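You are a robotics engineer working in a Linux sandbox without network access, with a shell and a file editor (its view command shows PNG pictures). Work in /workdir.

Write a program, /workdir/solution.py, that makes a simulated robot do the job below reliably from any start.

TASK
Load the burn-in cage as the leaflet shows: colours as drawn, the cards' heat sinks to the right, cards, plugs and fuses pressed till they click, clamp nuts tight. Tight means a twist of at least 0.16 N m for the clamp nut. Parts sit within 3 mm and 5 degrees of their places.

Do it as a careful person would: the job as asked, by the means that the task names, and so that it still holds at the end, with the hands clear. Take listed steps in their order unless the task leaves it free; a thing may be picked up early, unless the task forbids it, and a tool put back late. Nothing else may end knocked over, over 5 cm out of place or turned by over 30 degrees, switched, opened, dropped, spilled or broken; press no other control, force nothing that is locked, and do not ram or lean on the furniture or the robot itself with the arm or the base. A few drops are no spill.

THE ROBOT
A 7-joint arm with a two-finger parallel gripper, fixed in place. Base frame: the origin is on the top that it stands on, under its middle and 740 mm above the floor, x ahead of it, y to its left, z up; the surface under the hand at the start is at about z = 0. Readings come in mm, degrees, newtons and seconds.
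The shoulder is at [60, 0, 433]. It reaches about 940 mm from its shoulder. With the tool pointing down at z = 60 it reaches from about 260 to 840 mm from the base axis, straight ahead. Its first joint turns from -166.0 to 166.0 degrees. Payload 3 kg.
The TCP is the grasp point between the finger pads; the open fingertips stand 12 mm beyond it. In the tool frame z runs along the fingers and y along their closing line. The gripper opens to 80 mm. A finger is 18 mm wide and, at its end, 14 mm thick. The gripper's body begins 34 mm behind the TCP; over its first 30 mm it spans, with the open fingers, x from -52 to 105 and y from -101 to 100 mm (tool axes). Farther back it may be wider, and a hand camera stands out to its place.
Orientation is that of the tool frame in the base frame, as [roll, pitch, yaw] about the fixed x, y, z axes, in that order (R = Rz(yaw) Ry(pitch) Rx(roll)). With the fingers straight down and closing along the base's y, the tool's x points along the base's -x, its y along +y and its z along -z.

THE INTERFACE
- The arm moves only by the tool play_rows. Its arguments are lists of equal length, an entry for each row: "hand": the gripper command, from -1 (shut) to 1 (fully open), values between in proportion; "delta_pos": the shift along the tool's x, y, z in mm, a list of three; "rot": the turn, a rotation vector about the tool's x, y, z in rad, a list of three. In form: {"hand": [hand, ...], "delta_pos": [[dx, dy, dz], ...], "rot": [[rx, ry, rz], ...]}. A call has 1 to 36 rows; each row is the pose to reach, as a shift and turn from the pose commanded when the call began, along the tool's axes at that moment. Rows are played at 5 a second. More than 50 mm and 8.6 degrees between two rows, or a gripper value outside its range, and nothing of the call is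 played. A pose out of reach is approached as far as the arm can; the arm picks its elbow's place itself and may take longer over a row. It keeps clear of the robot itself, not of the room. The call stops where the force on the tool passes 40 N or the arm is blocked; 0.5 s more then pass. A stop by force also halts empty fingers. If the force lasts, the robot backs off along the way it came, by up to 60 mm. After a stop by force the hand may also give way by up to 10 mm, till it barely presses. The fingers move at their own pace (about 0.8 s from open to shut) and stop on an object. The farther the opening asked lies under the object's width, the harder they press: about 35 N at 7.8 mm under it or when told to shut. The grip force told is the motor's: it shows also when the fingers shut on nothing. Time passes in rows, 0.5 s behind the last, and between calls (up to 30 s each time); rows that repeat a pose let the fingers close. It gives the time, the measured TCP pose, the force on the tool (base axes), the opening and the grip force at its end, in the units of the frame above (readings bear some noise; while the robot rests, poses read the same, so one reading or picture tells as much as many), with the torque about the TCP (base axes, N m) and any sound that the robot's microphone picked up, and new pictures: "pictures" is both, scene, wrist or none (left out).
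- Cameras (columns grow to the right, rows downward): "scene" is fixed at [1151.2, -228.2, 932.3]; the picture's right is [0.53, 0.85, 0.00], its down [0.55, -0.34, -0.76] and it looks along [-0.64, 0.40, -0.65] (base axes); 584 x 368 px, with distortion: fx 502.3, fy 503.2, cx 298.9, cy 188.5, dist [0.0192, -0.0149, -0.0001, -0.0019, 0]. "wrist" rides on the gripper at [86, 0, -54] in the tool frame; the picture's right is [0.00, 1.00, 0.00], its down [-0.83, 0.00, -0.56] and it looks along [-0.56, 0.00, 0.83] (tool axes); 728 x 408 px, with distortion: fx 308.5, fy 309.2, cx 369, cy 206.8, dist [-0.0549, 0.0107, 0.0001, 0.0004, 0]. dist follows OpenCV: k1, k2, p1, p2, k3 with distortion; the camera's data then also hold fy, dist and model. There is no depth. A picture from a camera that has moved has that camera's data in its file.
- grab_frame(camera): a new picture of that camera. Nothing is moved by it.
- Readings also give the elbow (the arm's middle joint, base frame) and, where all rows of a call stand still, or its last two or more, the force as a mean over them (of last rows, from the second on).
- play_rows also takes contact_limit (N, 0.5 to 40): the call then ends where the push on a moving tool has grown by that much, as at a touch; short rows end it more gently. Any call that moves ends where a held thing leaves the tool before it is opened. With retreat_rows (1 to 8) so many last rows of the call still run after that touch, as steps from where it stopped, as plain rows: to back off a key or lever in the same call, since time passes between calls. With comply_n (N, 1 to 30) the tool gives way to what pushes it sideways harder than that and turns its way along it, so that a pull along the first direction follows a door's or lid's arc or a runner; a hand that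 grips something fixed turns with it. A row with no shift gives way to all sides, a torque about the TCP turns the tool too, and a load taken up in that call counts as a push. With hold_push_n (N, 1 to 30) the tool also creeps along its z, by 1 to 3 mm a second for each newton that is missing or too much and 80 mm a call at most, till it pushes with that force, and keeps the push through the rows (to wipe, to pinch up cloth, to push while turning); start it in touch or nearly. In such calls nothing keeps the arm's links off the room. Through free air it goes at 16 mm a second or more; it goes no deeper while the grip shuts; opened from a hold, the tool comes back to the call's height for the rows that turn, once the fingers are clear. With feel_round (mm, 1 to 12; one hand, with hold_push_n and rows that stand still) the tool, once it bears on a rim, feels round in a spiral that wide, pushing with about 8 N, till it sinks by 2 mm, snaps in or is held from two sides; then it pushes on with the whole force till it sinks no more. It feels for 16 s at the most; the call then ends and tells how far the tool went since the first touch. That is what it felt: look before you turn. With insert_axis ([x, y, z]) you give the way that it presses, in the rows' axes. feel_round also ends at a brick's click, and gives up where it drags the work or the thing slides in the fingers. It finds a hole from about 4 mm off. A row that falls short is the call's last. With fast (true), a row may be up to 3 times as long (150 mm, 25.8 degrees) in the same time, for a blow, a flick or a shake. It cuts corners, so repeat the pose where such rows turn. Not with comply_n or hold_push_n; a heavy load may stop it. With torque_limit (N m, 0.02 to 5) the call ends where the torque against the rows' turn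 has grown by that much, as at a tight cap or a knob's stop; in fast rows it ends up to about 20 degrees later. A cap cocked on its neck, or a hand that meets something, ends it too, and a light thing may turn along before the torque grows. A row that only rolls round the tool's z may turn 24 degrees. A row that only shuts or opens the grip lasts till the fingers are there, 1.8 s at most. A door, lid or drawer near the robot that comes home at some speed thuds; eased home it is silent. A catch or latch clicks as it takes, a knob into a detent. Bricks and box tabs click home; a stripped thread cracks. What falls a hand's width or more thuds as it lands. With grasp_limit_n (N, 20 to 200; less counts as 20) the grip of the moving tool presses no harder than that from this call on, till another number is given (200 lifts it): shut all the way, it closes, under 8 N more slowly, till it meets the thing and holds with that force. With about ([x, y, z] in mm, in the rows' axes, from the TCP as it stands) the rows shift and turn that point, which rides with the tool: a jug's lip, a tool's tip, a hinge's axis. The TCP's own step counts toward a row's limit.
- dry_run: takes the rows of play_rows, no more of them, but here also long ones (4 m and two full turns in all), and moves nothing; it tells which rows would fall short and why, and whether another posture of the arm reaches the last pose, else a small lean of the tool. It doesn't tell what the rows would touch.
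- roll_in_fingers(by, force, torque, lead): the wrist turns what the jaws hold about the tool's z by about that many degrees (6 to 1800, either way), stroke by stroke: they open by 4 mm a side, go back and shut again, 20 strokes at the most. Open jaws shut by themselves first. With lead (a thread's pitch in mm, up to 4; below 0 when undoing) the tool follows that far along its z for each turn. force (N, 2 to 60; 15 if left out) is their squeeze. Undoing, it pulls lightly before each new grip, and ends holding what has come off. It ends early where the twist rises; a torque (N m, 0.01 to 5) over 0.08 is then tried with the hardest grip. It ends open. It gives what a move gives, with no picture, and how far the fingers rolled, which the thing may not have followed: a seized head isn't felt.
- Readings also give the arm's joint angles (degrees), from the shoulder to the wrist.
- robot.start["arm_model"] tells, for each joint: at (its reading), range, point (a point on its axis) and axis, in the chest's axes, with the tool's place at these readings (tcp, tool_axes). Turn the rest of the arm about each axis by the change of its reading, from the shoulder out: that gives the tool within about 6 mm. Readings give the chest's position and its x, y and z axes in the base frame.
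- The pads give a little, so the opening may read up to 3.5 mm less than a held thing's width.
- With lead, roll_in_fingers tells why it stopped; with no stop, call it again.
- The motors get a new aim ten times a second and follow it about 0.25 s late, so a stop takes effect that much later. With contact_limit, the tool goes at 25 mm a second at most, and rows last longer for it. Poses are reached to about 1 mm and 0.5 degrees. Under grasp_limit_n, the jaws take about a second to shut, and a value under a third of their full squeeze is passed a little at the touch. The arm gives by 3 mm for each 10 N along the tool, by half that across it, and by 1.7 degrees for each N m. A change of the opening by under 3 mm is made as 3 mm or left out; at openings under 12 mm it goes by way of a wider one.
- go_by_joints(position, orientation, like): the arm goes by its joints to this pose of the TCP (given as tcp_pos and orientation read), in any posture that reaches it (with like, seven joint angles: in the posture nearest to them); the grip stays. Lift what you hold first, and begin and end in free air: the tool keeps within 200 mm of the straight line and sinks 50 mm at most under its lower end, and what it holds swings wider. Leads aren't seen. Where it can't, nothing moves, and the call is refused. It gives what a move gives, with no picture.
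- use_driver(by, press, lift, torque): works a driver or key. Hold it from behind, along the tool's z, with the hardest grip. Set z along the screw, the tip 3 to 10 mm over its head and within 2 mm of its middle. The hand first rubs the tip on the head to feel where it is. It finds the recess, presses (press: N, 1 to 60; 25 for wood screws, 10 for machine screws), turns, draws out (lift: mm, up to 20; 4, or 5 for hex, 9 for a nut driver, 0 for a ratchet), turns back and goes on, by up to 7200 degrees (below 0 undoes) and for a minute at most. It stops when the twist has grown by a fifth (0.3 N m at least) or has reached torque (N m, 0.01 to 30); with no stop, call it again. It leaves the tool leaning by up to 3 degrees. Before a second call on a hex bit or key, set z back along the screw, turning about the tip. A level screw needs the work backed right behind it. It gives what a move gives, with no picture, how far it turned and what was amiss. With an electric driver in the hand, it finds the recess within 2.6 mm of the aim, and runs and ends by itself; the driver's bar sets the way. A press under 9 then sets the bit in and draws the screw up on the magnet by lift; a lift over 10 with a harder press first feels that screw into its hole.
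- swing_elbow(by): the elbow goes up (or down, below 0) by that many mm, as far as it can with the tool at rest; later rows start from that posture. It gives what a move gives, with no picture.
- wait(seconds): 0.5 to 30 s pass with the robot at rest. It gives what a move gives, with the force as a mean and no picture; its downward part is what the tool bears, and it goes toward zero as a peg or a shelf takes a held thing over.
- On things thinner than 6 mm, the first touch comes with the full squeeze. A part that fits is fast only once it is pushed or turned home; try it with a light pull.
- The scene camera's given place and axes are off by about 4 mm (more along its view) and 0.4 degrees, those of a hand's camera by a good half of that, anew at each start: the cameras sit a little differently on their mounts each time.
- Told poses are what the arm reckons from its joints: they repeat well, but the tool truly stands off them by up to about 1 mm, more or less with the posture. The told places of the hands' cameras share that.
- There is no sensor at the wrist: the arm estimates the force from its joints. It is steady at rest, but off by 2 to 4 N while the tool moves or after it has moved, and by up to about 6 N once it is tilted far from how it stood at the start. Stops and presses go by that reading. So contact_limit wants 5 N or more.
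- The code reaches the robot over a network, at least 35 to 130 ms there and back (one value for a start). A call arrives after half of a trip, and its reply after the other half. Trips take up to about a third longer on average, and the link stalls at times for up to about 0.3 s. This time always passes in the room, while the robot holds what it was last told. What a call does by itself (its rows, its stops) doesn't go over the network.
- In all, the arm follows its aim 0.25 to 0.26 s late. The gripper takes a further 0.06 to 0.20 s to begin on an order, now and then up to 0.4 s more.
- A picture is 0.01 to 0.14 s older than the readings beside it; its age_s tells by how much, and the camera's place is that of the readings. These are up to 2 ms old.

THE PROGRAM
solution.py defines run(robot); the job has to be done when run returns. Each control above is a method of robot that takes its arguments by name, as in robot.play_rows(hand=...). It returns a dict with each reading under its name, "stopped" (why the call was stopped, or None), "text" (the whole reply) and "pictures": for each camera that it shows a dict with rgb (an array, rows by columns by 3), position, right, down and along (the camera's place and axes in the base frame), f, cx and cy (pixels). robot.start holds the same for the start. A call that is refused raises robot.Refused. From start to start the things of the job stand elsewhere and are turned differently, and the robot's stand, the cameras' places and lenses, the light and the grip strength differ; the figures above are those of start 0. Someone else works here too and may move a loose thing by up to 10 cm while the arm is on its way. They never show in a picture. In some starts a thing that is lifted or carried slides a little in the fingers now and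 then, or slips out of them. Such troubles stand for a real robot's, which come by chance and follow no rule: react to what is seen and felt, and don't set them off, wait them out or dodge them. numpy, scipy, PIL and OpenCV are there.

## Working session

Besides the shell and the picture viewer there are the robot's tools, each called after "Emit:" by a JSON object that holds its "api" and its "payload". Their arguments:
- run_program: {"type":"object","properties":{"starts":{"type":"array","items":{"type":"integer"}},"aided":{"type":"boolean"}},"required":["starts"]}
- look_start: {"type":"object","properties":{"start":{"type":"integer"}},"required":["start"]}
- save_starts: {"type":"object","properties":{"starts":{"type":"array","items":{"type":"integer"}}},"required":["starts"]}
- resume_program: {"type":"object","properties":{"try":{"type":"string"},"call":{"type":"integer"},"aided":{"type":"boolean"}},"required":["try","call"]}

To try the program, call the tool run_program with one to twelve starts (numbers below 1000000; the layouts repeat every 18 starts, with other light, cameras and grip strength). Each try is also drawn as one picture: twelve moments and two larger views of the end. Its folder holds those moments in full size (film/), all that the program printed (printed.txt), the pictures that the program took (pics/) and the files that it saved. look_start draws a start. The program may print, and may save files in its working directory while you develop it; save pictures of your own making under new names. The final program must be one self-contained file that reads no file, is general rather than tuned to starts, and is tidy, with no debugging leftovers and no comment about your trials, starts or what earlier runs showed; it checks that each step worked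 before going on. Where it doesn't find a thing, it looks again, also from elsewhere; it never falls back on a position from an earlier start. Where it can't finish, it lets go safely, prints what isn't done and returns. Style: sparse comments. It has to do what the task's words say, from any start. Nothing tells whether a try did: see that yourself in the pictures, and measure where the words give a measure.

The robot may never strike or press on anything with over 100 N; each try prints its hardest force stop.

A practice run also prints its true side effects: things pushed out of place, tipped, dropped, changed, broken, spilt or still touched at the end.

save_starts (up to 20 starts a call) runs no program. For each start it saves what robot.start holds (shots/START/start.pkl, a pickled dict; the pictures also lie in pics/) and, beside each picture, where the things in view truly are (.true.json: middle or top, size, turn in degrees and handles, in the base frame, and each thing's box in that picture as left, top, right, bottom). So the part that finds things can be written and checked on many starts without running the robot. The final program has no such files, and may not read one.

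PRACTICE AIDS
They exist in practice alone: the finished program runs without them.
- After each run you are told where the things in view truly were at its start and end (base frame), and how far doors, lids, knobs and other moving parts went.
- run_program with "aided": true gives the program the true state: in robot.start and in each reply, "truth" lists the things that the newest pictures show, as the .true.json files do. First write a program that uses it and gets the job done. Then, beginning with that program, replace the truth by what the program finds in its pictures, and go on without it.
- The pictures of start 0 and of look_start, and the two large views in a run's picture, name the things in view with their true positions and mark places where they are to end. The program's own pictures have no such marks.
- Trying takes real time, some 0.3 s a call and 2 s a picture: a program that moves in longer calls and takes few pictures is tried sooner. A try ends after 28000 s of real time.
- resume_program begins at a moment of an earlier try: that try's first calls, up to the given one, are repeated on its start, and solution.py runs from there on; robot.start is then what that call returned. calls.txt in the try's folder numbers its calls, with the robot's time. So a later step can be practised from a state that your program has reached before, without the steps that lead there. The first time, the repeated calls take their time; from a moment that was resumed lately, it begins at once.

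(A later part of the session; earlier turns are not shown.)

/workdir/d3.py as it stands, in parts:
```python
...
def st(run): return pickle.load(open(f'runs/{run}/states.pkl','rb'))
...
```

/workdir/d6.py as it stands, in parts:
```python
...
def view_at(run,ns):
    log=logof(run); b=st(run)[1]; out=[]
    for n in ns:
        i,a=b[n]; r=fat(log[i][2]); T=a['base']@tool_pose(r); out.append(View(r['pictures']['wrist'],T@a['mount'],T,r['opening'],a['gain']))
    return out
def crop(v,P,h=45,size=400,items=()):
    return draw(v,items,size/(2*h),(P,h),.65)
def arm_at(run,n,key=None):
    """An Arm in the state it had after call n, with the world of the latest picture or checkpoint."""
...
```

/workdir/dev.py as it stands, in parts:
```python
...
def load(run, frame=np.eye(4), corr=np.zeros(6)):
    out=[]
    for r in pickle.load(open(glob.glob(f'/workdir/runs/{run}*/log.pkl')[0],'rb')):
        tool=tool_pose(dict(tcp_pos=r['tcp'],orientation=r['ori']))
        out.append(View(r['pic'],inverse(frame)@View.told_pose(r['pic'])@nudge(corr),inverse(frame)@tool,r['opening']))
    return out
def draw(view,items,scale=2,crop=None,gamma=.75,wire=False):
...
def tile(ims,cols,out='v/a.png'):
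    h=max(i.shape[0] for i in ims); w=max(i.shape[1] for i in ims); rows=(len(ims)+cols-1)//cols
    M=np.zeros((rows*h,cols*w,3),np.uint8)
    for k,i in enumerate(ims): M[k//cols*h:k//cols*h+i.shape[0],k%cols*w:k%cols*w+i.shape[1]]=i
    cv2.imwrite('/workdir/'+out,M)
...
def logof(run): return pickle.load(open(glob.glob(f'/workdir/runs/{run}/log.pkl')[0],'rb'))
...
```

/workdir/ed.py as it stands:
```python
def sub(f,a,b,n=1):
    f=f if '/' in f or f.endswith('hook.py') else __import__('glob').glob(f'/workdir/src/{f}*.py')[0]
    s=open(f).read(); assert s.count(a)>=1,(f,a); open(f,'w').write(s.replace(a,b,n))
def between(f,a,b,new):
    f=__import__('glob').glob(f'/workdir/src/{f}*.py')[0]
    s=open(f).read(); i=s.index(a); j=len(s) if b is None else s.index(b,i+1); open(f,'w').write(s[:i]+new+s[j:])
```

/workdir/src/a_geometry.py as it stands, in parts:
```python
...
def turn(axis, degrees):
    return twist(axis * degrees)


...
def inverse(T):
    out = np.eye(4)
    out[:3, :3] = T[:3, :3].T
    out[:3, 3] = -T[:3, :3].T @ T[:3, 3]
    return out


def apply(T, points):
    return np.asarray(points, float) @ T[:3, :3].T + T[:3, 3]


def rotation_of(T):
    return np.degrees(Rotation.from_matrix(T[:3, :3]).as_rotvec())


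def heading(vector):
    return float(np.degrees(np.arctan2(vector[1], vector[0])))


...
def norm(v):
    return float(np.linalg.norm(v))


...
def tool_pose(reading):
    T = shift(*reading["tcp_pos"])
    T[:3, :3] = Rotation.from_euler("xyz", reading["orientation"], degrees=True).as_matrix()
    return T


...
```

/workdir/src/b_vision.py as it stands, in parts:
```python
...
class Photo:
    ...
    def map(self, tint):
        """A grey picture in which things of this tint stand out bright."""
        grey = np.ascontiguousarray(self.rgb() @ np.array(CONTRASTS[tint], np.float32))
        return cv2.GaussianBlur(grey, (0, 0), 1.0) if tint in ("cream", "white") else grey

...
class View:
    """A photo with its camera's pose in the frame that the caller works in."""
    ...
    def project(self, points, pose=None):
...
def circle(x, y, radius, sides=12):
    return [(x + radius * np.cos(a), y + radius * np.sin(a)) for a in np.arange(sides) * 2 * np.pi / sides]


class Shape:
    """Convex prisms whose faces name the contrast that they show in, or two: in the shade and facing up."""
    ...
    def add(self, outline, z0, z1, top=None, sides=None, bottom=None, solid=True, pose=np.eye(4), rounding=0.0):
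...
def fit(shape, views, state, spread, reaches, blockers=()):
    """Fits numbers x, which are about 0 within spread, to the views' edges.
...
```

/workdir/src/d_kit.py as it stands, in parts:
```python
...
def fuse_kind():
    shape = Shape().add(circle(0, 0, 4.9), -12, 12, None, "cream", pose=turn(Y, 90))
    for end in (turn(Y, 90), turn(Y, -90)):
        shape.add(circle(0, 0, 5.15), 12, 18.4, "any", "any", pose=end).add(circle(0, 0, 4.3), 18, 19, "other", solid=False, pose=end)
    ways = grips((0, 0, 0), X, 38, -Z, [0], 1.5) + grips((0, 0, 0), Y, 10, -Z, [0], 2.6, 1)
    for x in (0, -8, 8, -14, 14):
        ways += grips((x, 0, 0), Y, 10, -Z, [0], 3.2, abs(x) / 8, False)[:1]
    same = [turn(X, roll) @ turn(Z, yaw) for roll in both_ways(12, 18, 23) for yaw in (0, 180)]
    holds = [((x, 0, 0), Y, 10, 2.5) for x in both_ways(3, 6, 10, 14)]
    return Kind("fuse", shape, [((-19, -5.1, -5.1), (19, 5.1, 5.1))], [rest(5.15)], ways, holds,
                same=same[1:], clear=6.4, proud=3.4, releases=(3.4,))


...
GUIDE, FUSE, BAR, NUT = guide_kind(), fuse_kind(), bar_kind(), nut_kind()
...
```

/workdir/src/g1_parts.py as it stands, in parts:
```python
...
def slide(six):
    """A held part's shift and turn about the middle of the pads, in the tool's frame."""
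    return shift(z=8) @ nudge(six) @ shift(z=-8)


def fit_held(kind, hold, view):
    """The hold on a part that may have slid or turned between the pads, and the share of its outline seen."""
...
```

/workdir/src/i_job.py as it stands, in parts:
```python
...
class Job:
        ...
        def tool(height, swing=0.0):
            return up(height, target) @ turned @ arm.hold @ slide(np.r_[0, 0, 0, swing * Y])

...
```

```bash
cd /workdir && cat d3.py d2.py | head -60; cat > d26.py <<'E'
from d6 import *
# d26.py RUN:n ... : the held part with its fitted hold
ims=[]
for a in sys.argv[1:]:
    run,n=a.split(':'); n=int(n); v=view_at(run,[n])[0]; arm=arm_at(run,n); k=arm.held.kind
    hold,share=fit_held(k,arm.hold,v)
    P=v.tool@inverse(hold)
    im=crop(v,P[:3,3],70,480,[(k.shape,apply(P,k.shape.corners))]); cv2.putText(im,f'{n} {share:.2f}',(5,20),0,.7,(255,255,255),2); ims.append(im)
tile(ims,3)
E
python3 d26.py 020_start180:434 020_start180:435 020_start180:441 020_start187:574 020_start187:575 020_start187:579
```

```text
from dev import *
def st(run): return pickle.load(open(f'runs/{run}/states.pkl','rb'))
def views(run):
    log=logof(run); b=st(run)[1]; out={}
    last=b[max(b)][1]
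    for n,(i,a) in b.items():
        r=fat(log[i][2])
        if 'wrist' not in r['pictures']: continue
        T=last['base']@tool_pose(r); out[n]=View(r['pictures']['wrist'],T@last['mount'],T,r['opening'],last['gain'])
    return out,last
if __name__=='__main__':
  ims=[]
  for s in (18,19,29,32):
    V,a=views(f'009_start{s}'); ks=sorted(V)
    sheet=find_leaflet([V[k] for k in ks[:15]]); print(s,apply(sheet,(102,48.5,0)),heading(sheet[:,0]))
    for k in ks[-2:]:
        v=V[k]; im=bgr(v); c=np.round(v.project(apply(sheet,(102,48.5,0)))).astype(int)
        x0,y0=max(c[0]-90,0),max(c[1]-70,0); im=cv2.resize(im[y0:y0+140,x0:x0+180],None,fx=3,fy=3,interpolation=cv2.INTER_CUBIC)
        for heights in ((56.5, 67), (31, 36)):
            spots = np.array([[(102 + x * 11.8 / 32 + dx, y + dy, 0) for y in heights for dx in (-0.8, 0.8) for dy in (-0.8, 0.8)] for x in SLOTS])
            uv = v.project(apply(sheet, spots))
            for p in uv.reshape(-1,2): cv2.circle(im,tuple(np.round((p-(x0,y0)+.5)*3).astype(int)),1,(255,0,255),-1)
            print(np.median(sample(v.rgb, uv), 1).round().astype(int).tolist(), v.shows(uv).all())
        ims.append(im)
  tile(ims,2)
from dev import *
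KINDS={k.label:k for k in [GUIDE,FUSE,BAR,NUT,*CARDS.values(),*PLUGS.values()]}
class R: pass
def setup(s,run=None):
    r=R(); r.start=pickle.load(open(f'shots/{s}/start.pkl','rb')); arm=Arm(r)
    run=run or f'007_start{s}'
    arm.base=pickle.load(open(f'runs/{run}/cal.pkl','rb'))[0]
    P,L,C=pickle.load(open(f'runs/{run}/parts.pkl','rb'))
    arm.parts=[Part(KINDS[l],p) for l,p in P]
    for p in arm.parts:
        if p.kind.name=='card': p.pose=shift(-354.2+36*round((p.pose[0,3]+354.2)/36),18.2,50)
    arm.fixtures=dict(cage=CAGE_BOXES,leaflet=leaflet_boxes(L),clutter=C,rack=np.concatenate([carry(p.pose,box((-6,-47,-42),(6,47,-4))) for p in arm.parts if p.kind.name=='card']))
    return arm
def desc(st):
    T=st.tool; return f"{T[:3,3].round().astype(int).tolist()} yaw{heading(np.cross(T[:3,1],Z)*-1):.0f} lean{np.degrees(np.arcsin(-T[2,0])):.0f}/{np.degrees(np.arcsin(T[2,1])):.0f} w{st.grip.width:.0f}+{st.opening-st.grip.width:.0f} c{st.cost:.1f}"
if __name__=='__main__':
  for s in sys.argv[1:]:
    arm=setup(s); cols=[dict(r='red',b='blue',y='yellow')[c] for c in 'rbyyrb']; print('start',s)
    for kind,seat in seats(cols,cols):
        for k in range(4):
            t=time.time()
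            free=[p for p in arm.parts if p.kind is kind and not p.seated]
            p,m=choose_move(arm,free,seat)
            if not m: print('  NO PLAN',kind.label,[p.pose[:3,3].round() for p in free],f'{time.time()-t:.1f}s'); p=free[0]; p.pose=seat;p.seated=True; break
            print(f'  {kind.label:11s} {m.cost:4.0f}',desc(m.take),'->',desc(m.put),f'{time.time()-t:.1f}s')
            p.pose=m.rest
            if m.rest is None: p.pose=seat; p.seated=True; break
```

View /workdir/v/a.png

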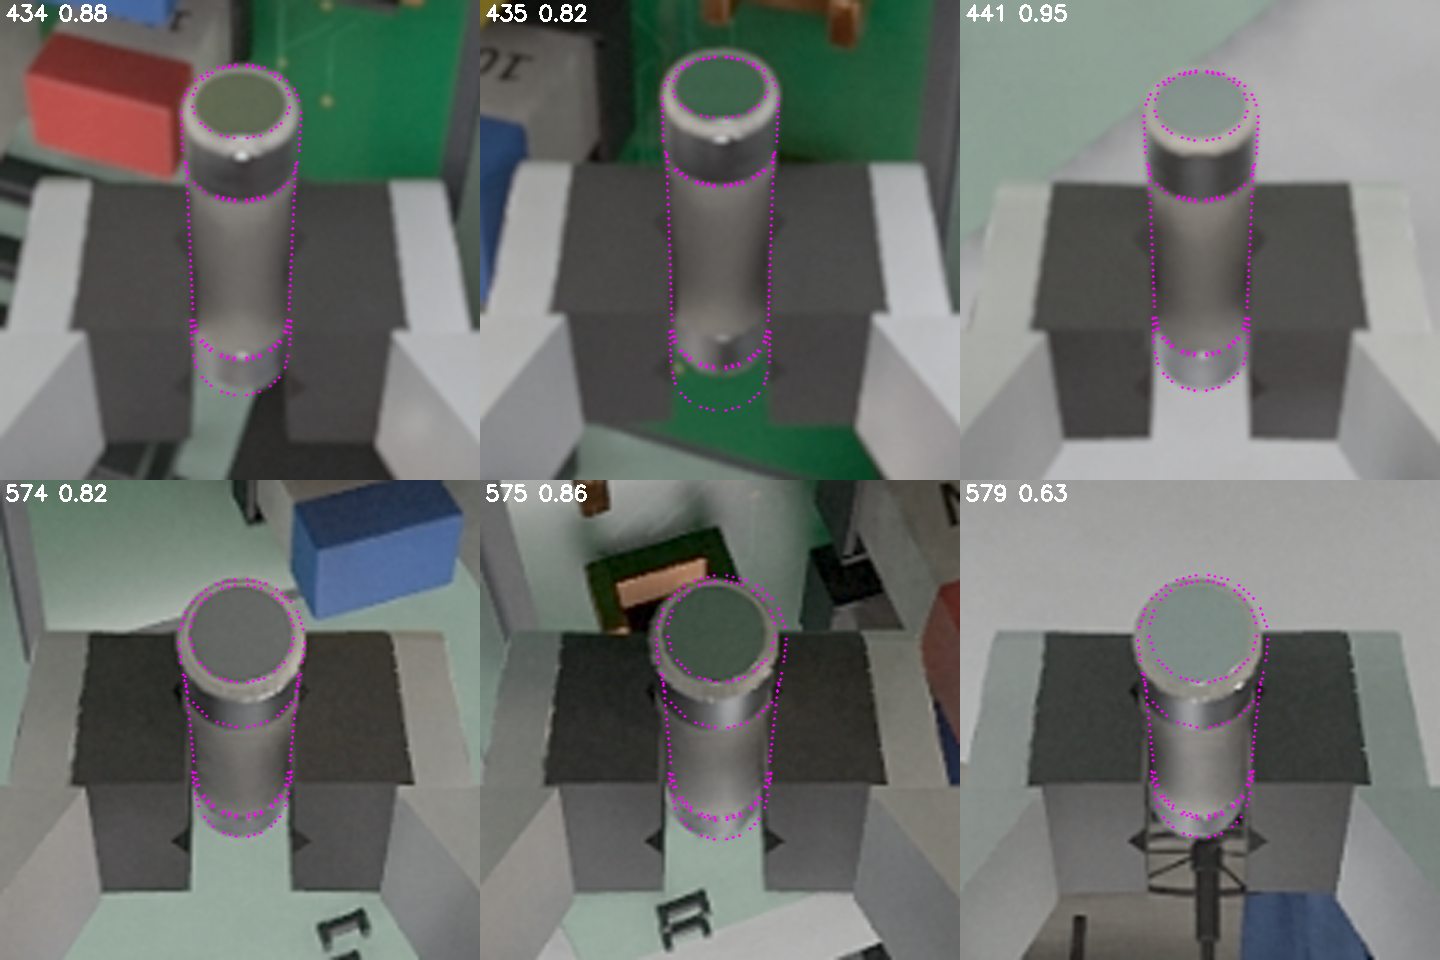

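```bash
cd /workdir && cat dev.py; cat ev_holds.py mk_holds.py | head -70
```

```text
import glob, pickle, json, sys, time
for _f in sorted(glob.glob('/workdir/src/*.py')): exec(compile(open(_f).read(),_f,'exec'))
def load(run, frame=np.eye(4), corr=np.zeros(6)):
    out=[]
    for r in pickle.load(open(glob.glob(f'/workdir/runs/{run}*/log.pkl')[0],'rb')):
        tool=tool_pose(dict(tcp_pos=r['tcp'],orientation=r['ori']))
        out.append(View(r['pic'],inverse(frame)@View.told_pose(r['pic'])@nudge(corr),inverse(frame)@tool,r['opening']))
    return out
def draw(view,items,scale=2,crop=None,gamma=.75,wire=False):
    im=(255*(view.photo.rgb().clip(0,255)[...,::-1]/255.)**gamma).astype(np.uint8)
    o=np.zeros(2)
    if crop is not None:
        if len(crop)==2: 
            c=np.round(view.project(np.array(crop[0],float))).astype(int); h=crop[1]
            c=np.clip(c,h,view.size-h); crop=(c[0]-h,c[1]-h,c[0]+h,c[1]+h)
        im=im[crop[1]:crop[3],crop[0]:crop[2]]; o=np.array(crop[:2])
    im=cv2.resize(im,None,fx=scale,fy=scale,interpolation=cv2.INTER_CUBIC)
    for shape,c in items:
        if c.shape==(4,4): c=apply(c,shape.corners)
        if wire:
            P=np.concatenate([np.linspace(c[i],c[j],int(2+norm(c[i]-c[j])*1.0)) for i,j,_,_ in shape.edges])
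        else:
            f=shape.outline(c,view,view.pose,2.)
            if not f: continue
            P=c[f[0]]+f[2][:,None]*(c[f[1]]-c[f[0]])+f[4]*(not wire)
        P=P[~shape.hides(c,P-(0 if wire else f[4]),view.pose[:3,3])]
        for p in (view.project(P)-o+.5)*scale-.5: cv2.circle(im,tuple(np.round(p*4).astype(int)),3,(255,0,255),-1,cv2.LINE_AA,2)
    return im
def tile(ims,cols,out='v/a.png'):
    h=max(i.shape[0] for i in ims); w=max(i.shape[1] for i in ims); rows=(len(ims)+cols-1)//cols
    M=np.zeros((rows*h,cols*w,3),np.uint8)
    for k,i in enumerate(ims): M[k//cols*h:k//cols*h+i.shape[0],k%cols*w:k%cols*w+i.shape[1]]=i
    cv2.imwrite('/workdir/'+out,M)
def tri(obs):
    A=np.zeros((3,3)); b=np.zeros(3)
    for v,uv in obs:
        d=unit(v.rays([uv])[0]); M=np.eye(3)-np.outer(d,d); A+=M; b+=M@v.pose[:3,3]
    P=np.linalg.solve(A,b)
    return P.round(1),[np.round(v.project(P)-uv,1) for v,uv in obs]
np.set_printoptions(suppress=True,precision=2,linewidth=180)
MOUNT0=shift(86,0,-54)@twist([-26.8,-26.8,87.1])
def load2(run, frame=np.eye(4), corr=np.zeros(6), fine=False):
    out=[]
    for r in pickle.load(open(glob.glob(f'/workdir/runs/{run}*/log.pkl')[0],'rb')):
        tool=tool_pose(dict(tcp_pos=r['tcp'],orientation=r['ori']))
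        if fine: tool[:3,:3]=View.told_pose(r['pic'])[:3,:3]@MOUNT0[:3,:3].T
        out.append(View(r['pic'],inverse(frame)@tool@MOUNT0@nudge(corr),inverse(frame)@tool,r['opening']))
    return out
def fat(r):
    if isinstance(r,str): return r
    r=dict(r); r['pictures']={k:{a:(cv2.imdecode(b,1) if a=='rgb' else b) for a,b in p.items()} for k,p in r['pictures'].items()}
    return r
def logof(run): return pickle.load(open(glob.glob(f'/workdir/runs/{run}/log.pkl')[0],'rb'))
def views_of(run,cal=None):
    base,mount=cal or pickle.load(open(f'/workdir/runs/{run}/cal.pkl','rb'))[:2]; out={}
    for n,(name,kw,r) in enumerate(logof(run)):
        if n and not isinstance(r,str) and 'wrist' in r['pictures'] and 'tcp_pos' in r:
            r=fat(r); T=base@tool_pose(r); out[n]=View(r['pictures']['wrist'],T@mount,T,r['opening'])
    return out
def bgr(v,g=.8): return (255*(np.clip(v.rgb[...,::-1],0,255)/255.)**g).astype(np.uint8)

def shapefit(build,g,views,reaches=(8,6,4,3,2,2),spread=3):
    names=list(g); g0=np.array(list(g.values()),float)
    S=build(*g0); c0=S.corners; D=[(build(*(g0+e*.1)).corners-c0)*10 for e in np.eye(len(g0))]
    st=lambda x:(c0+sum(d*v for d,v in zip(D,x)),[v.pose for v in views])
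    x,sh=fit(S,views,st,[spread]*len(g0),reaches)
    print({n:round(float(v),2) for n,v in zip(names,g0+x)},round(sh,2))
    return S,st(x)[0]

View.rgb=property(lambda v:np.clip(v.photo.rgb(),0,255),lambda v,x:None)
from d6 import *
import multiprocessing as mp
cv2.setNumThreads(1)
S=pickle.load(open('holds.pkl','rb'))
def hview(it):
    p=dict(it['pic']); p['rgb']=cv2.imdecode(p['rgb'],1); return View(p,it['T']@it['mount'],it['T'],it['opening'],it['gain'])
def one(k):
    s=S[k]; kind=KINDS[s['kind']]; hold=s['hold']; res=[]
    for it in s['items']:
        v=hview(it); t0=time.process_time(); new,share=fit_held(kind,hold,v)
        if share>0.45: hold=new
        P=it['T']@inverse(hold); P0=it['T']@inverse(s['hold'])
        if it['truth']:
            c,tilt,yaw=it['truth']; et=np.degrees(np.arccos(min(1,P[2,2])))
            if kind is FUSE: et=tilt
            res.append((k,it['n'],P[:3,3]-c,et-tilt,share,norm(P0[:3,3]-c),time.process_time()-t0,hold))
    return res
if __name__=='__main__':
    names=sys.argv[1].split(',') if len(sys.argv)>1 else ['guide','card','plug','fuse','bar','nut']
    ks=[k for k,s in enumerate(S) if s['kind'].split()[-1] in names]
    with mp.Pool(2) as p: R=[r for rs in p.map(one,ks,4) for r in rs]
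    pickle.dump(R,open('ev_holds.pkl','wb'))
    for name in names:
        rs=[r for r in R if S[r[0]]['kind'].endswith(name)]
        if not rs: continue
        e=np.array([norm(r[2]) for r in rs]); t=np.abs([r[3] for r in rs]); sh=np.array([r[4] for r in rs])
        bad=[r for r in rs if norm(r[2])>3 or abs(r[3])>3.5]
        print(name,len(rs),'err',np.percentile(e,(50,90)),'tilt',np.percentile(t,(50,90)),'share',np.percentile(sh,(2,10,50)),'cpu',round(np.mean([r[6] for r in rs]),2),'moved',sum(r[5]>3 for r in rs),'bad',len(bad))
        seen=set()
        for r in bad:
            if r[0] not in seen and len(seen)<12: seen.add(r[0]); print('   ',r[0],S[r[0]]['run'],r[1],r[2].round(1),round(r[3],1),round(r[4],2),'prior err',round(r[5],1))
from d6 import *
import os
NAME={'guide':'card guide','card':'driver card','plug':'load plug','fuse':'cartridge fuse','bar':'hold-down bar','nut':'clamp nut'}
out=[]
for run in sorted(os.listdir('runs')):
    if run[:3]<'010' or not os.path.exists(f'runs/{run}/states.pkl'): continue
    log=logof(run); b=st(run)[1]; seq=None; lastn=None
    for n in sorted(b):
        i,a=b[n]; r=log[i][2]
        if a.get('held') is None or 'wrist' not in r['pictures'] or 'truth' not in r: seq=None; continue
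        if a['width']!=0 or r['opening']<a['held_width']-4: seq=None; continue
        kind=KINDS[a['parts'][a['held']]['kind']]; T=a['base']@tool_pose(r); P=T@inverse(a['hold'])
        ts=[t for t in r['truth'] if NAME[kind.name] in t['name'] and norm(apply(a['base'],t['centre'])-P[:3,3])<30]
        t=min(ts,key=lambda t:norm(apply(a['base'],t['centre'])-P[:3,3])) if ts else None
        if seq is None: seq=dict(run=run,kind=kind.label,hold=a['hold'],items=[]); out.append(seq)
        if len(seq['items'])<4: seq['items'].append(dict(n=n,pic=r['pictures']['wrist'],T=T,mount=a['mount'],opening=r['opening'],gain=a['gain'],truth=t and (apply(a['base'],t['centre']),t['tilt'],t['yaw']+heading(a['base'][:,0]))))
pickle.dump(out,open('holds.pkl','wb')); print(len(out),collections.Counter(s['kind'].split()[-1] for s in out),sum(len(s['items']) for s in out))
```

```bash
cd /workdir && cat > mk_fuses.py <<'E'
from d6 import *
import os
out=[]
for run in sorted(os.listdir('runs')):
    if run[:3]<'012' or not os.path.exists(f'runs/{run}/states.pkl'): continue
    log=logof(run); b=st(run)[1]; seq=None
    for n in sorted(b):
        i,a=b[n]; r=log[i][2]
        if a.get('held') is None or 'wrist' not in r['pictures'] or a['parts'][a['held']]['kind']!='fuse': seq=None; continue
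        if a['width']!=0 or r['opening']<a['held_width']-4: seq=None; continue
        T=a['base']@tool_pose(r); P=T@inverse(a['hold'])
        ts=[t for t in r.get('truth',[]) if 'fuse' in t['name'] and norm(apply(a['base'],t['centre'])-P[:3,3])<30]
        t=min(ts,key=lambda t:norm(apply(a['base'],t['centre'])-P[:3,3])) if ts else None
        if seq is None: seq=dict(run=run,kind='fuse',hold=a['hold'],items=[]); out.append(seq)
        if len(seq['items'])<4: seq['items'].append(dict(n=n,pic=r['pictures']['wrist'],T=T,mount=a['mount'],opening=r['opening'],gain=a['gain'],truth=t and (apply(a['base'],t['centre']),t['tilt'],t['yaw']+heading(a['base'][:,0]))))
pickle.dump(out,open('fuses.pkl','wb')); print(len(out),sum(len(s['items']) for s in out))
E
python3 mk_fuses.py; cat > ev_fuse.py <<'E'
from d6 import *
import multiprocessing as mp
cv2.setNumThreads(1)
S=pickle.load(open('fuses.pkl','rb'))
def hview(it):
    p=dict(it['pic']); p['rgb']=cv2.imdecode(p['rgb'],1); return View(p,it['T']@it['mount'],it['T'],it['opening'],it['gain'])
def one(k):
    s=S[k]; hold=s['hold']; res=[]
    for it in s['items']:
        new,share=fit_held(FUSE,hold,hview(it))
        if share>0.45: hold=new
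        c=inverse(hold)[:3,3]-inverse(s['hold'])[:3,3]; sw=rotation_of(inverse(hold)@s['hold'])[1]
        res.append((c[0],c[2],sw,share,hold))
    return res
if __name__=='__main__':
    with mp.Pool(2) as p: R=p.map(one,range(len(S)),4)
    pickle.dump(R,open('ev_fuse.pkl','wb')); q=0
    for k,(s,rs) in enumerate(zip(S,R)):
        if any(abs(r[2])>2 or np.hypot(*r[:2])>1.5 for r in rs) or len(sys.argv)>1: print(k,s['run'],s['items'][0]['n'],f"o{s['items'][0]['opening']:.0f}",' | '.join(f'{r[0]:.1f} {r[1]:.1f} {r[2]:.0f} {r[3]:.2f}' for r in rs))
        else: q+=1
    print('quiet',q,'share',np.percentile([r[3] for rs in R for r in rs],(2,10,50,90)))
E
python3 ev_fuse.py
```

```text
45 104
2 015_start90 545 o8 -1.8 0.3 -0 0.86 | -1.8 0.3 -0 0.84
3 015_start90 571 o9 -2.2 0.9 -1 0.96
12 016_start112 446 o9 -0.1 -0.1 0 0.80 | -1.7 0.6 -2 0.94
20 020_start180 434 o9 1.8 -0.8 -1 0.88 | 1.8 -0.8 -1 0.88 | -1.4 1.6 -1 0.93
21 020_start180 494 o9 -0.2 -1.9 -7 0.92 | -0.2 -1.9 -7 0.82 | 1.8 -1.2 1 0.84
22 020_start180 556 o9 -0.2 -1.8 -8 0.90 | -0.3 -1.8 -8 0.80 | -0.3 -1.9 -8 0.78
23 020_start180 616 o9 -0.0 -0.8 -8 0.90 | -0.1 -0.8 -8 0.80 | -0.0 -0.8 -8 0.82 | -0.0 -0.8 -8 0.85
24 020_start180 680 o9 -0.2 -1.6 -7 0.87 | -0.2 -1.7 -7 0.79 | 0.1 0.2 0 0.87
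25 020_start180 737 o9 0.3 -0.9 -8 0.90 | 0.3 -0.9 -8 0.82 | -0.4 1.7 -1 0.88
26 020_start180 800 o9 -0.3 -0.7 -8 0.93 | -0.3 -0.7 -8 0.82
31 020_start187 487 o9 -0.1 -0.1 -0 0.78 | -0.0 -0.0 -0 0.83 | -1.8 0.9 -1 0.91
32 020_start187 546 o9 -1.6 0.5 -1 0.86 | -1.6 0.5 -1 0.89
33 020_start187 574 o9 0.6 -3.1 13 0.82 | 3.0 -4.8 13 0.86 | 3.0 -4.7 13 0.63 | 3.0 -4.7 13 0.63
39 020_start192 490 o9 -2.0 1.3 -2 0.86 | -2.0 1.3 -2 0.83 | -2.0 1.3 -2 0.89
40 020_start192 516 o37 -0.1 0.3 8 0.93 | -0.1 0.3 8 0.87
quiet 30 share [0.64 0.77 0.87 0.96]
```

```bash
cd /workdir && cat > d27.py <<'E'
from ev_fuse import *
ims=[]
for a in sys.argv[2:]:
    k,j=map(int,a.split(':')); s=S[k]; v=hview(s['items'][j]); hold=s['hold']
    if sys.argv[1]=='fit': hold=pickle.load(open('ev_fuse.pkl','rb'))[k][j][4]
    P=v.tool@inverse(hold); c=np.round(v.project(P[:3,3])).astype(int); 
    w=75 if s['items'][j]['opening']>20 else 28
    box_=(c[0]-w,c[1]-62,c[0]+w,c[1]+48)
    for items in ([],[(FUSE.shape,apply(P,FUSE.shape.corners))]):
        im=draw(v,items,4.5,box_,.7); cv2.putText(im,a,(5,20),0,.7,(255,255,255),2); ims.append(im)
tile(ims,6 if w<30 else 2)
E
python3 d27.py nom 20:0 23:1 39:0 5:0 9:1 15:0; python3 ev_fuse.py all | head -45 | cut -c1-100
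```

```text
0 015_start101 587 o9 0.0 -0.0 -0 0.83 | -0.0 -0.0 -0 0.94
1 015_start101 649 o37 0.3 0.2 0 0.62 | 0.3 0.2 0 0.73
2 015_start90 545 o8 -1.8 0.3 -0 0.86 | -1.8 0.3 -0 0.84
3 015_start90 571 o9 -2.2 0.9 -1 0.96
4 015_start90 584 o37 -0.1 -0.1 0 0.87 | -0.0 -0.1 0 0.99
5 015_start99 484 o37 -0.1 -0.1 0 0.88 | -0.1 -0.2 0 0.94 | -0.0 -0.2 0 0.94
6 015_start99 509 o37 -0.3 -0.3 0 0.90 | -0.0 -0.6 1 0.97
7 016_start109 450 o9 -0.1 -0.1 -0 0.84 | -0.2 -0.2 -0 0.84
8 016_start109 474 o9 -0.8 0.2 -1 0.94 | -0.8 0.2 -1 0.89
9 016_start110 440 o37 -0.1 -0.1 0 0.97 | -0.1 -0.1 0 0.96
10 016_start110 462 o8 -0.2 -0.2 -0 0.83
11 016_start110 476 o37 0.9 0.1 1 0.96 | 0.8 0.0 1 0.85
12 016_start112 446 o9 -0.1 -0.1 0 0.80 | -1.7 0.6 -2 0.94
13 016_start112 474 o37 0.2 0.1 0 0.84 | 0.3 0.2 0 0.96
14 016_start117 399 o37 -0.0 0.0 0 0.97 | -0.0 0.0 0 0.83 | 0.0 0.0 0 0.79
15 016_start117 424 o37 -0.1 -0.1 -0 0.97 | -0.2 -0.1 -0 0.80 | -0.2 -0.0 -0 0.81
16 016_start119 502 o8 0.1 0.0 -0 0.71 | 0.0 0.0 -0 0.76
17 016_start119 530 o37 0.0 0.0 0 0.91 | 0.1 0.1 0 0.96
18 016_start122 461 o37 0.1 -0.0 0 0.87 | 0.1 -0.1 0 0.99
19 016_start122 533 o37 -0.0 -0.1 0 0.95 | -0.1 -0.1 0 0.99
20 020_start180 434 o9 1.8 -0.8 -1 0.88 | 1.8 -0.8 -1 0.88 | -1.4 1.6 -1 0.93
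21 020_start180 494 o9 -0.2 -1.9 -7 0.92 | -0.2 -1.9 -7 0.82 | 1.8 -1.2 1 0.84
22 020_start180 556 o9 -0.2 -1.8 -8 0.90 | -0.3 -1.8 -8 0.80 | -0.3 -1.9 -8 0.78
23 020_start180 616 o9 -0.0 -0.8 -8 0.90 | -0.1 -0.8 -8 0.80 | -0.0 -0.8 -8 0.82 | -0.0 -0.8 -8 0.85
24 020_start180 680 o9 -0.2 -1.6 -7 0.87 | -0.2 -1.7 -7 0.79 | 0.1 0.2 0 0.87
25 020_start180 737 o9 0.3 -0.9 -8 0.90 | 0.3 -0.9 -8 0.82 | -0.4 1.7 -1 0.88
26 020_start180 800 o9 -0.3 -0.7 -8 0.93 | -0.3 -0.7 -8 0.82
27 020_start183 496 o37 -0.4 -0.3 -0 0.71 | -0.5 -0.4 -0 0.78
28 020_start183 518 o9 -0.2 -0.2 -0 0.91 | -0.2 -0.2 -0 0.89
29 020_start185 439 o37 -0.1 -0.0 -0 0.76 | -0.1 -0.0 -0 0.72 | -0.1 -0.1 0 0.82
30 020_start185 464 o37 0.3 0.2 0 0.72 | 0.4 0.3 0 0.71
31 020_start187 487 o9 -0.1 -0.1 -0 0.78 | -0.0 -0.0 -0 0.83 | -1.8 0.9 -1 0.91
32 020_start187 546 o9 -1.6 0.5 -1 0.86 | -1.6 0.5 -1 0.89
33 020_start187 574 o9 0.6 -3.1 13 0.82 | 3.0 -4.8 13 0.86 | 3.0 -4.7 13 0.63 | 3.0 -4.7 13 0.63
34 020_start188 410 o37 0.1 0.1 0 0.82 | 0.3 0.2 0 0.85
35 020_start188 465 o9 0.1 0.1 -0 0.91
36 020_start188 478 o37 0.0 0.0 -0 0.78 | 0.1 0.1 0 0.88
37 020_start190 484 o37 -0.2 -0.2 0 0.89 | -0.2 -0.2 0 0.89
38 020_start190 507 o37 -0.0 -0.0 0 0.88 | -0.0 -0.0 0 1.00
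39 020_start192 490 o9 -2.0 1.3 -2 0.86 | -2.0 1.3 -2 0.83 | -2.0 1.3 -2 0.89
40 020_start192 516 o37 -0.1 0.3 8 0.93 | -0.1 0.3 8 0.87
41 020_start193 417 o37 -0.1 -0.1 0 0.86 | -0.0 -0.1 0 0.91
42 020_start193 488 o37 0.1 0.1 0 0.89 | 0.1 0.1 0 0.83 | 0.1 0.1 0 0.86
43 020_start196 329 o37 -0.2 -0.1 -0 0.94 | -0.0 0.0 -0 0.93 | -0.0 0.1 0 0.87
44 020_start196 354 o9 -0.7 -0.1 0 0.81 | -0.7 -0.1 0 0.79
```

View /workdir/v/a.png

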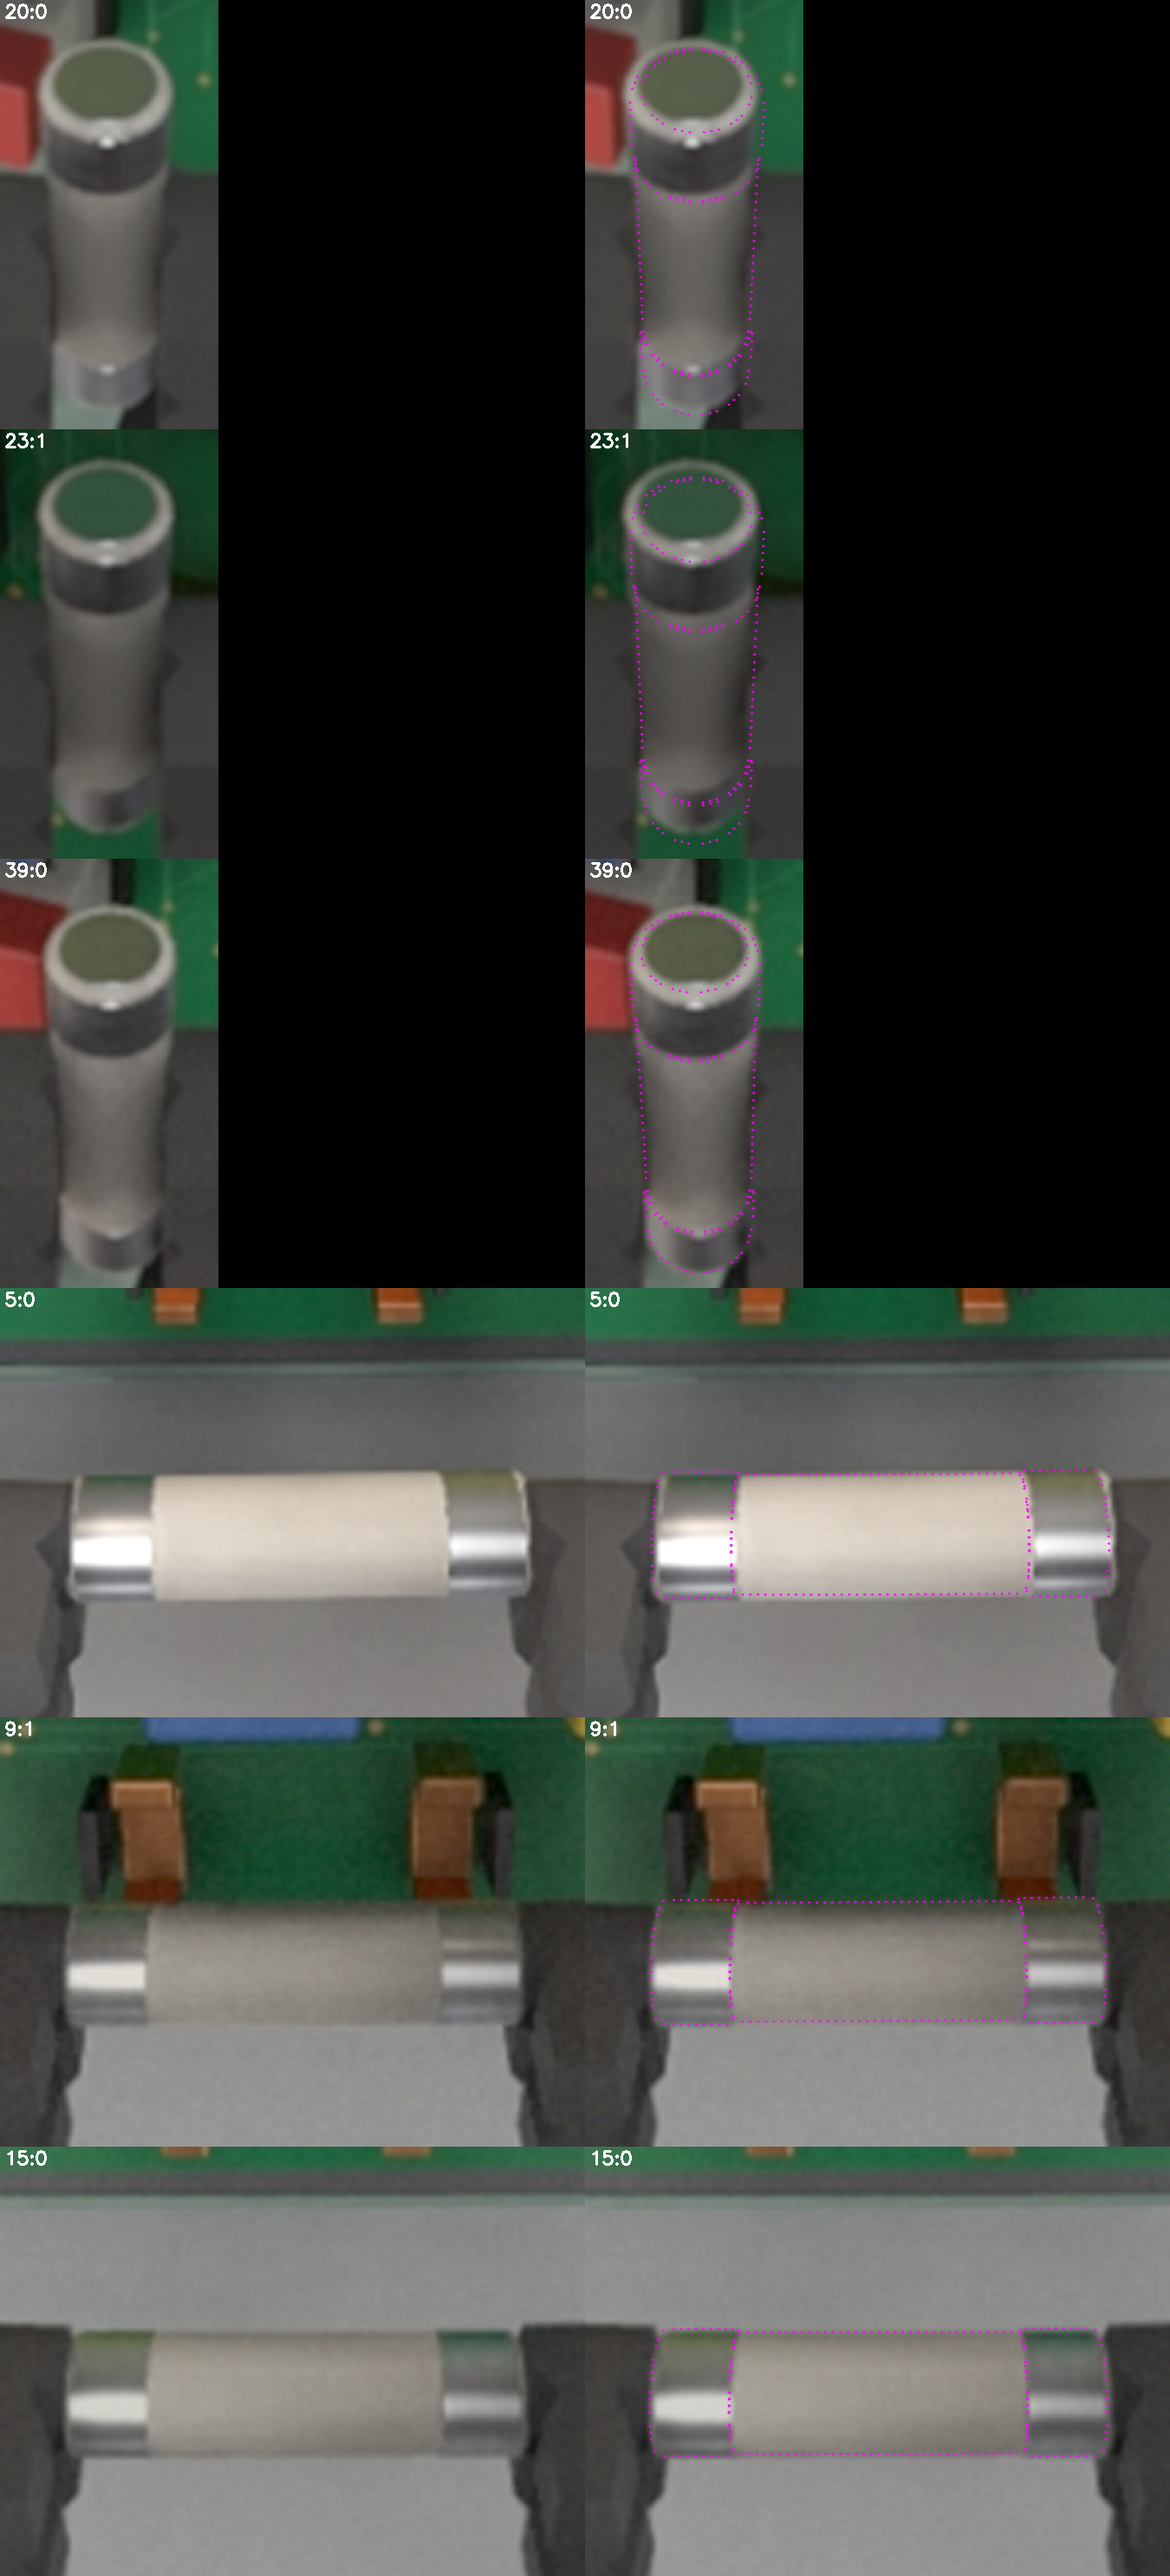

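```bash
cd /workdir && cat > cal_fuse.py <<'E'
from ev_fuse import *
side=[(s,it) for k,s in enumerate(S) for it in s['items'][:2] if it['opening']<20 and k!=33]
V=[hview(it) for s,it in side]
def build(rb,rc,z0,z1,rd,z2):
    shape = Shape().add(circle(0, 0, rb), -z0, z0, None, "cream", pose=turn(Y, 90))
    for end in (turn(Y, 90), turn(Y, -90)):
        shape.add(circle(0, 0, rc), z0, z1, "any", "any", pose=end).add(circle(0, 0, rd), 18, z2, "other", solid=False, pose=end)
    return shape
def score(g):
    sh=build(*g); out=[]
    for (s,it),v in zip(side,V):
        c=apply(inverse(s['hold']),sh.corners)
        x,share=fit(sh,[v],lambda x:(apply(v.tool@slide(x),c),[v.pose]),(1.2,.3,1.5,.3,2,.3),(4,4,3,2,2))
        out.append(np.r_[x[[0,2,4]],share])
    out=np.array(out); return g,np.median(out,0),np.percentile(np.abs(out-np.median(out,0)),85,axis=0)
if __name__=='__main__':
    G=[(4.9,5.15,12,18.4,4.3,19)]+[(rb,5.15,12,z1,rd,19) for rb in (4.9,) for z1 in (17.8,18.1,18.4) for rd in (3.8,4.0,4.15)]+[(5.0,5.25,12,18.1,4.0,19),(5.1,5.25,12,18.1,4.0,19),(5.1,5.35,12,18.1,4.1,19),(4.9,5.15,12,18.4,4.0,19.3),(4.7,5.15,12,18.1,4.0,19)]
    print(len(V))
    with mp.Pool(2) as p:
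        for g,m,d in p.map(score,G): print(g,m,d)
E
python3 cal_fuse.py
```

```text
39
(4.9, 5.15, 12, 18.4, 4.3, 19) [ 0.2  -0.18 -0.45  0.83] [0.7  0.55 0.58 0.1 ]
(4.9, 5.15, 12, 17.8, 3.8, 19) [ 0.3  -0.29 -0.17  0.78] [0.37 0.79 0.52 0.1 ]
(4.9, 5.15, 12, 17.8, 4.0, 19) [ 0.27 -0.3  -0.25  0.85] [0.38 0.91 0.58 0.09]
(4.9, 5.15, 12, 17.8, 4.15, 19) [ 0.13 -0.22 -0.39  0.9 ] [0.3  0.78 0.57 0.12]
(4.9, 5.15, 12, 18.1, 3.8, 19) [ 0.04 -0.24 -0.1   0.74] [0.43 0.62 0.71 0.09]
(4.9, 5.15, 12, 18.1, 4.0, 19) [ 0.08 -0.24 -0.29  0.81] [0.39 0.73 0.63 0.13]
(4.9, 5.15, 12, 18.1, 4.15, 19) [-0.01 -0.19 -0.41  0.86] [0.5  0.61 0.61 0.14]
(4.9, 5.15, 12, 18.4, 3.8, 19) [ 0.43 -0.22 -0.06  0.79] [0.83 0.75 0.56 0.09]
(4.9, 5.15, 12, 18.4, 4.0, 19) [ 0.33 -0.2  -0.18  0.87] [0.59 0.7  0.61 0.08]
(4.9, 5.15, 12, 18.4, 4.15, 19) [ 0.14 -0.22 -0.33  0.87] [0.57 0.54 0.61 0.08]
(5.0, 5.25, 12, 18.1, 4.0, 19) [ 0.11 -0.12 -0.13  0.79] [0.48 0.69 0.61 0.1 ]
(5.1, 5.25, 12, 18.1, 4.0, 19) [ 0.14 -0.07 -0.11  0.8 ] [0.5  0.66 0.64 0.08]
(5.1, 5.35, 12, 18.1, 4.1, 19) [ 0.17 -0.07 -0.15  0.8 ] [0.51 0.61 0.62 0.1 ]
(4.9, 5.15, 12, 18.4, 4.0, 19.3) [-0.03 -0.16  0.02  0.8 ] [0.57 0.53 0.61 0.09]
(4.7, 5.15, 12, 18.1, 4.0, 19) [ 0.07 -0.21 -0.31  0.76] [0.45 0.73 0.73 0.13]
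```

```bash
cd /workdir && python3 - <<'E'
s=open('cal_fuse.py').read()
s=s.replace("def build(rb,rc,z0,z1,rd,z2):","def build(rb,rc,z0,z1,rd,z2,ro,tint):").replace('"any", "any", pose=end)','"any", "any", pose=end, rounding=ro)').replace('z2, "other"','z2, tint')
s=s[:s.index("    G=[")]+"    G=[(4.9,5.15,12,19,rd,19,ro,t) for t in ('other','hole') for rd in (4.0,4.1,4.2) for ro in (0.6,1.0)]+[(4.9,5.15,12,18.4,rd,19,0,'hole') for rd in (4.0,4.1,4.2)]+[(5.0,5.2,12,18.4,4.1,19,0,'hole'),(4.9,5.15,12.2,18.4,4.1,19,0,'hole'),(4.9,5.15,11.8,18.4,4.1,19,0,'hole')]\n"+s[s.index("    print(len(V))"):]
open('cal_fuse.py','w').write(s)
E
python3 cal_fuse.py
```

```text
39
(4.9, 5.15, 12, 19, 4.0, 19, 0.6, 'other') [ 0.62 -0.4   0.08  0.85] [0.81 0.8  0.54 0.12]
(4.9, 5.15, 12, 19, 4.0, 19, 1.0, 'other') [ 0.24 -0.25 -0.19  0.74] [0.54 0.7  0.56 0.08]
(4.9, 5.15, 12, 19, 4.1, 19, 0.6, 'other') [ 0.42 -0.39  0.01  0.82] [0.49 0.75 0.6  0.12]
(4.9, 5.15, 12, 19, 4.1, 19, 1.0, 'other') [ 0.22 -0.26 -0.06  0.74] [0.47 0.59 0.54 0.1 ]
(4.9, 5.15, 12, 19, 4.2, 19, 0.6, 'other') [ 0.32 -0.38  0.05  0.8 ] [0.59 0.73 0.54 0.1 ]
(4.9, 5.15, 12, 19, 4.2, 19, 1.0, 'other') [ 0.18 -0.23 -0.13  0.68] [0.53 0.61 0.65 0.15]
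(4.9, 5.15, 12, 19, 4.0, 19, 0.6, 'hole') [ 0.61 -0.4   0.08  0.84] [0.82 0.8  0.58 0.11]
(4.9, 5.15, 12, 19, 4.0, 19, 1.0, 'hole') [ 0.21 -0.26 -0.17  0.74] [0.53 0.7  0.58 0.08]
(4.9, 5.15, 12, 19, 4.1, 19, 0.6, 'hole') [ 0.43 -0.39  0.    0.84] [0.53 0.75 0.63 0.11]
(4.9, 5.15, 12, 19, 4.1, 19, 1.0, 'hole') [ 0.18 -0.24 -0.06  0.75] [0.43 0.67 0.57 0.1 ]
(4.9, 5.15, 12, 19, 4.2, 19, 0.6, 'hole') [ 0.31 -0.34  0.05  0.82] [0.49 0.7  0.66 0.1 ]
(4.9, 5.15, 12, 19, 4.2, 19, 1.0, 'hole') [ 0.08 -0.21 -0.21  0.7 ] [0.38 0.65 0.54 0.12]
(4.9, 5.15, 12, 18.4, 4.0, 19, 0, 'hole') [ 0.33 -0.2  -0.17  0.87] [0.58 0.71 0.6  0.08]
(4.9, 5.15, 12, 18.4, 4.1, 19, 0, 'hole') [ 0.22 -0.18 -0.29  0.89] [0.49 0.63 0.69 0.08]
(4.9, 5.15, 12, 18.4, 4.2, 19, 0, 'hole') [ 0.05 -0.18 -0.41  0.86] [0.52 0.55 0.65 0.08]
(5.0, 5.2, 12, 18.4, 4.1, 19, 0, 'hole') [ 0.23 -0.15 -0.22  0.89] [0.54 0.67 0.6  0.08]
(4.9, 5.15, 12.2, 18.4, 4.1, 19, 0, 'hole') [ 0.28 -0.13 -0.05  0.84] [0.45 0.66 0.58 0.08]
(4.9, 5.15, 11.8, 18.4, 4.1, 19, 0, 'hole') [ 0.19 -0.19 -0.45  0.89] [0.48 0.6  0.65 0.08]
```

```bash
cd /workdir && cat > /tmp/e.py <<'E'
import sys; sys.path.insert(0,'/workdir')
from ed import *
sub('d','add(circle(0, 0, 4.3), 18, 19, "other", solid=False, pose=end)','add(circle(0, 0, 4.1), 18, 19, "hole", solid=False, pose=end)')
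E
python3 /tmp/e.py; grep -n '"other"' src/*.py | cut -c1-140; python3 ev_fuse.py; cat > t3.py <<'E'
from ev_fuse import *
for k in (33,40,23):
  s=S[k]; c=apply(inverse(s['hold']),FUSE.shape.corners)
  for it in s['items'][:3]:
    v=hview(it); out=[]
    for sw in range(-40,41,8):
        for dx in (-5,-2.5,0,2.5,5):
            for dz in (-4,-2,0,2,4):
                st0=np.r_[dx,0,dz,0,sw,0]
                x,sh=fit(FUSE.shape,[v],lambda x:(apply(v.tool@slide(st0+x),c),[v.pose]),(1.2,.3,1.5,.3,2,.3),(4,3,2))
                out.append((sh,(st0+x)[[0,2,4]]))
    out.sort(key=lambda o:-o[0]); shown=[]
    for sh,x in out:
        if all(norm((x-y)*(1,1,.4))>2 for _,y in shown): shown.append((sh,x))
    print(k,it['n'],[(round(a,2),b.round(1).tolist()) for a,b in shown[:5]])
E
python3 t3.py
```

```text
src/b_vision.py:3:COLOURS, UNTINTED, FAINT = ("red", "yellow", "blue"), ("any", "other"), ("white", "cream", "steel")
src/i_job.py:8:SEARCHES = {"card": [(0, 0), (2.5, 0), (-2.5, 0), (0, 2), (0, 3), (0, 4)], "other": [(0, 0), (0, 2), (0, 3), (0, 4), (0, 5)]}
src/i_job.py:245:        for swing, radius in SEARCHES.get(kind.name, SEARCHES["other"]):
12 016_start112 446 o9 -0.1 -0.1 0 0.89 | 2.1 -1.9 0 0.97
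20 020_start180 434 o9 0.3 0.3 -1 0.93 | 0.2 0.3 -1 0.97 | -2.1 2.0 -1 0.87
23 020_start180 616 o9 1.9 -0.0 0 0.85 | 1.9 -0.1 0 0.85 | 1.9 -0.0 0 0.82 | 1.9 -0.0 0 0.78
25 020_start180 737 o9 2.1 -0.2 -0 0.88 | 2.1 -0.2 -0 0.82 | 1.3 0.5 0 0.85
33 020_start187 574 o9 0.7 -3.1 13 0.75 | 0.6 -3.2 13 0.86 | 0.7 -3.2 13 0.57 | 2.9 -4.9 13 0.70
40 020_start192 516 o37 -0.1 0.3 8 0.93 | -0.1 0.3 8 0.87
quiet 39 share [0.7  0.76 0.87 0.97]
33 574 [(0.86, [2.5, -4.6, 13.9]), (0.78, [-2.3, -3.0, 8.5]), (0.72, [-2.1, -1.8, 13.3]), (0.71, [4.6, 3.6, 40.4]), (0.69, [5.0, 1.7, 33.8])]
33 575 [(0.91, [2.5, -4.7, 13.8]), (0.86, [0.2, 4.9, 34.5]), (0.83, [-2.0, -1.9, 13.1]), (0.72, [-2.2, -3.1, 8.4]), (0.72, [-4.9, -1.9, 39.8])]
33 579 [(0.71, [-2.6, -4.4, 32.2]), (0.7, [-0.1, 4.4, 32.4]), (0.67, [-5.1, -2.0, 39.7]), (0.64, [2.6, 4.9, 39.6]), (0.62, [4.6, 3.6, 40.4])]
40 516 [(0.92, [-0.3, 0.2, 7.9]), (0.92, [-0.4, 0.0, 15.6]), (0.91, [0.3, 0.5, -16.2]), (0.9, [0.2, 0.9, -24.0]), (0.9, [-2.0, 1.1, 40.0])]
40 517 [(0.88, [-0.7, 0.2, 32.4]), (0.87, [0.0, 0.0, 8.0]), (0.85, [0.2, 0.9, -23.9]), (0.85, [0.3, -0.5, 15.5]), (0.85, [-2.0, 1.1, 39.9])]
23 616 [(0.82, [0.6, 0.9, -0.5]), (0.82, [2.2, -0.2, 0.2]), (0.78, [0.5, -1.0, -8.2]), (0.78, [-1.9, 2.6, -1.6]), (0.69, [-4.0, 4.3, -2.5])]
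23 617 [(0.97, [0.7, 0.7, -0.7]), (0.85, [2.6, -0.7, 0.2]), (0.82, [-1.8, 2.5, -1.8]), (0.78, [0.3, 3.1, 6.6]), (0.75, [-0.1, -0.5, -8.1])]
23 622 [(0.85, [2.1, -0.1, 0.5]), (0.77, [-2.5, 3.1, -1.5]), (0.72, [-0.1, 1.5, -0.6]), (0.72, [-0.0, 3.4, 6.7]), (0.69, [-4.2, 4.4, -2.4])]
```

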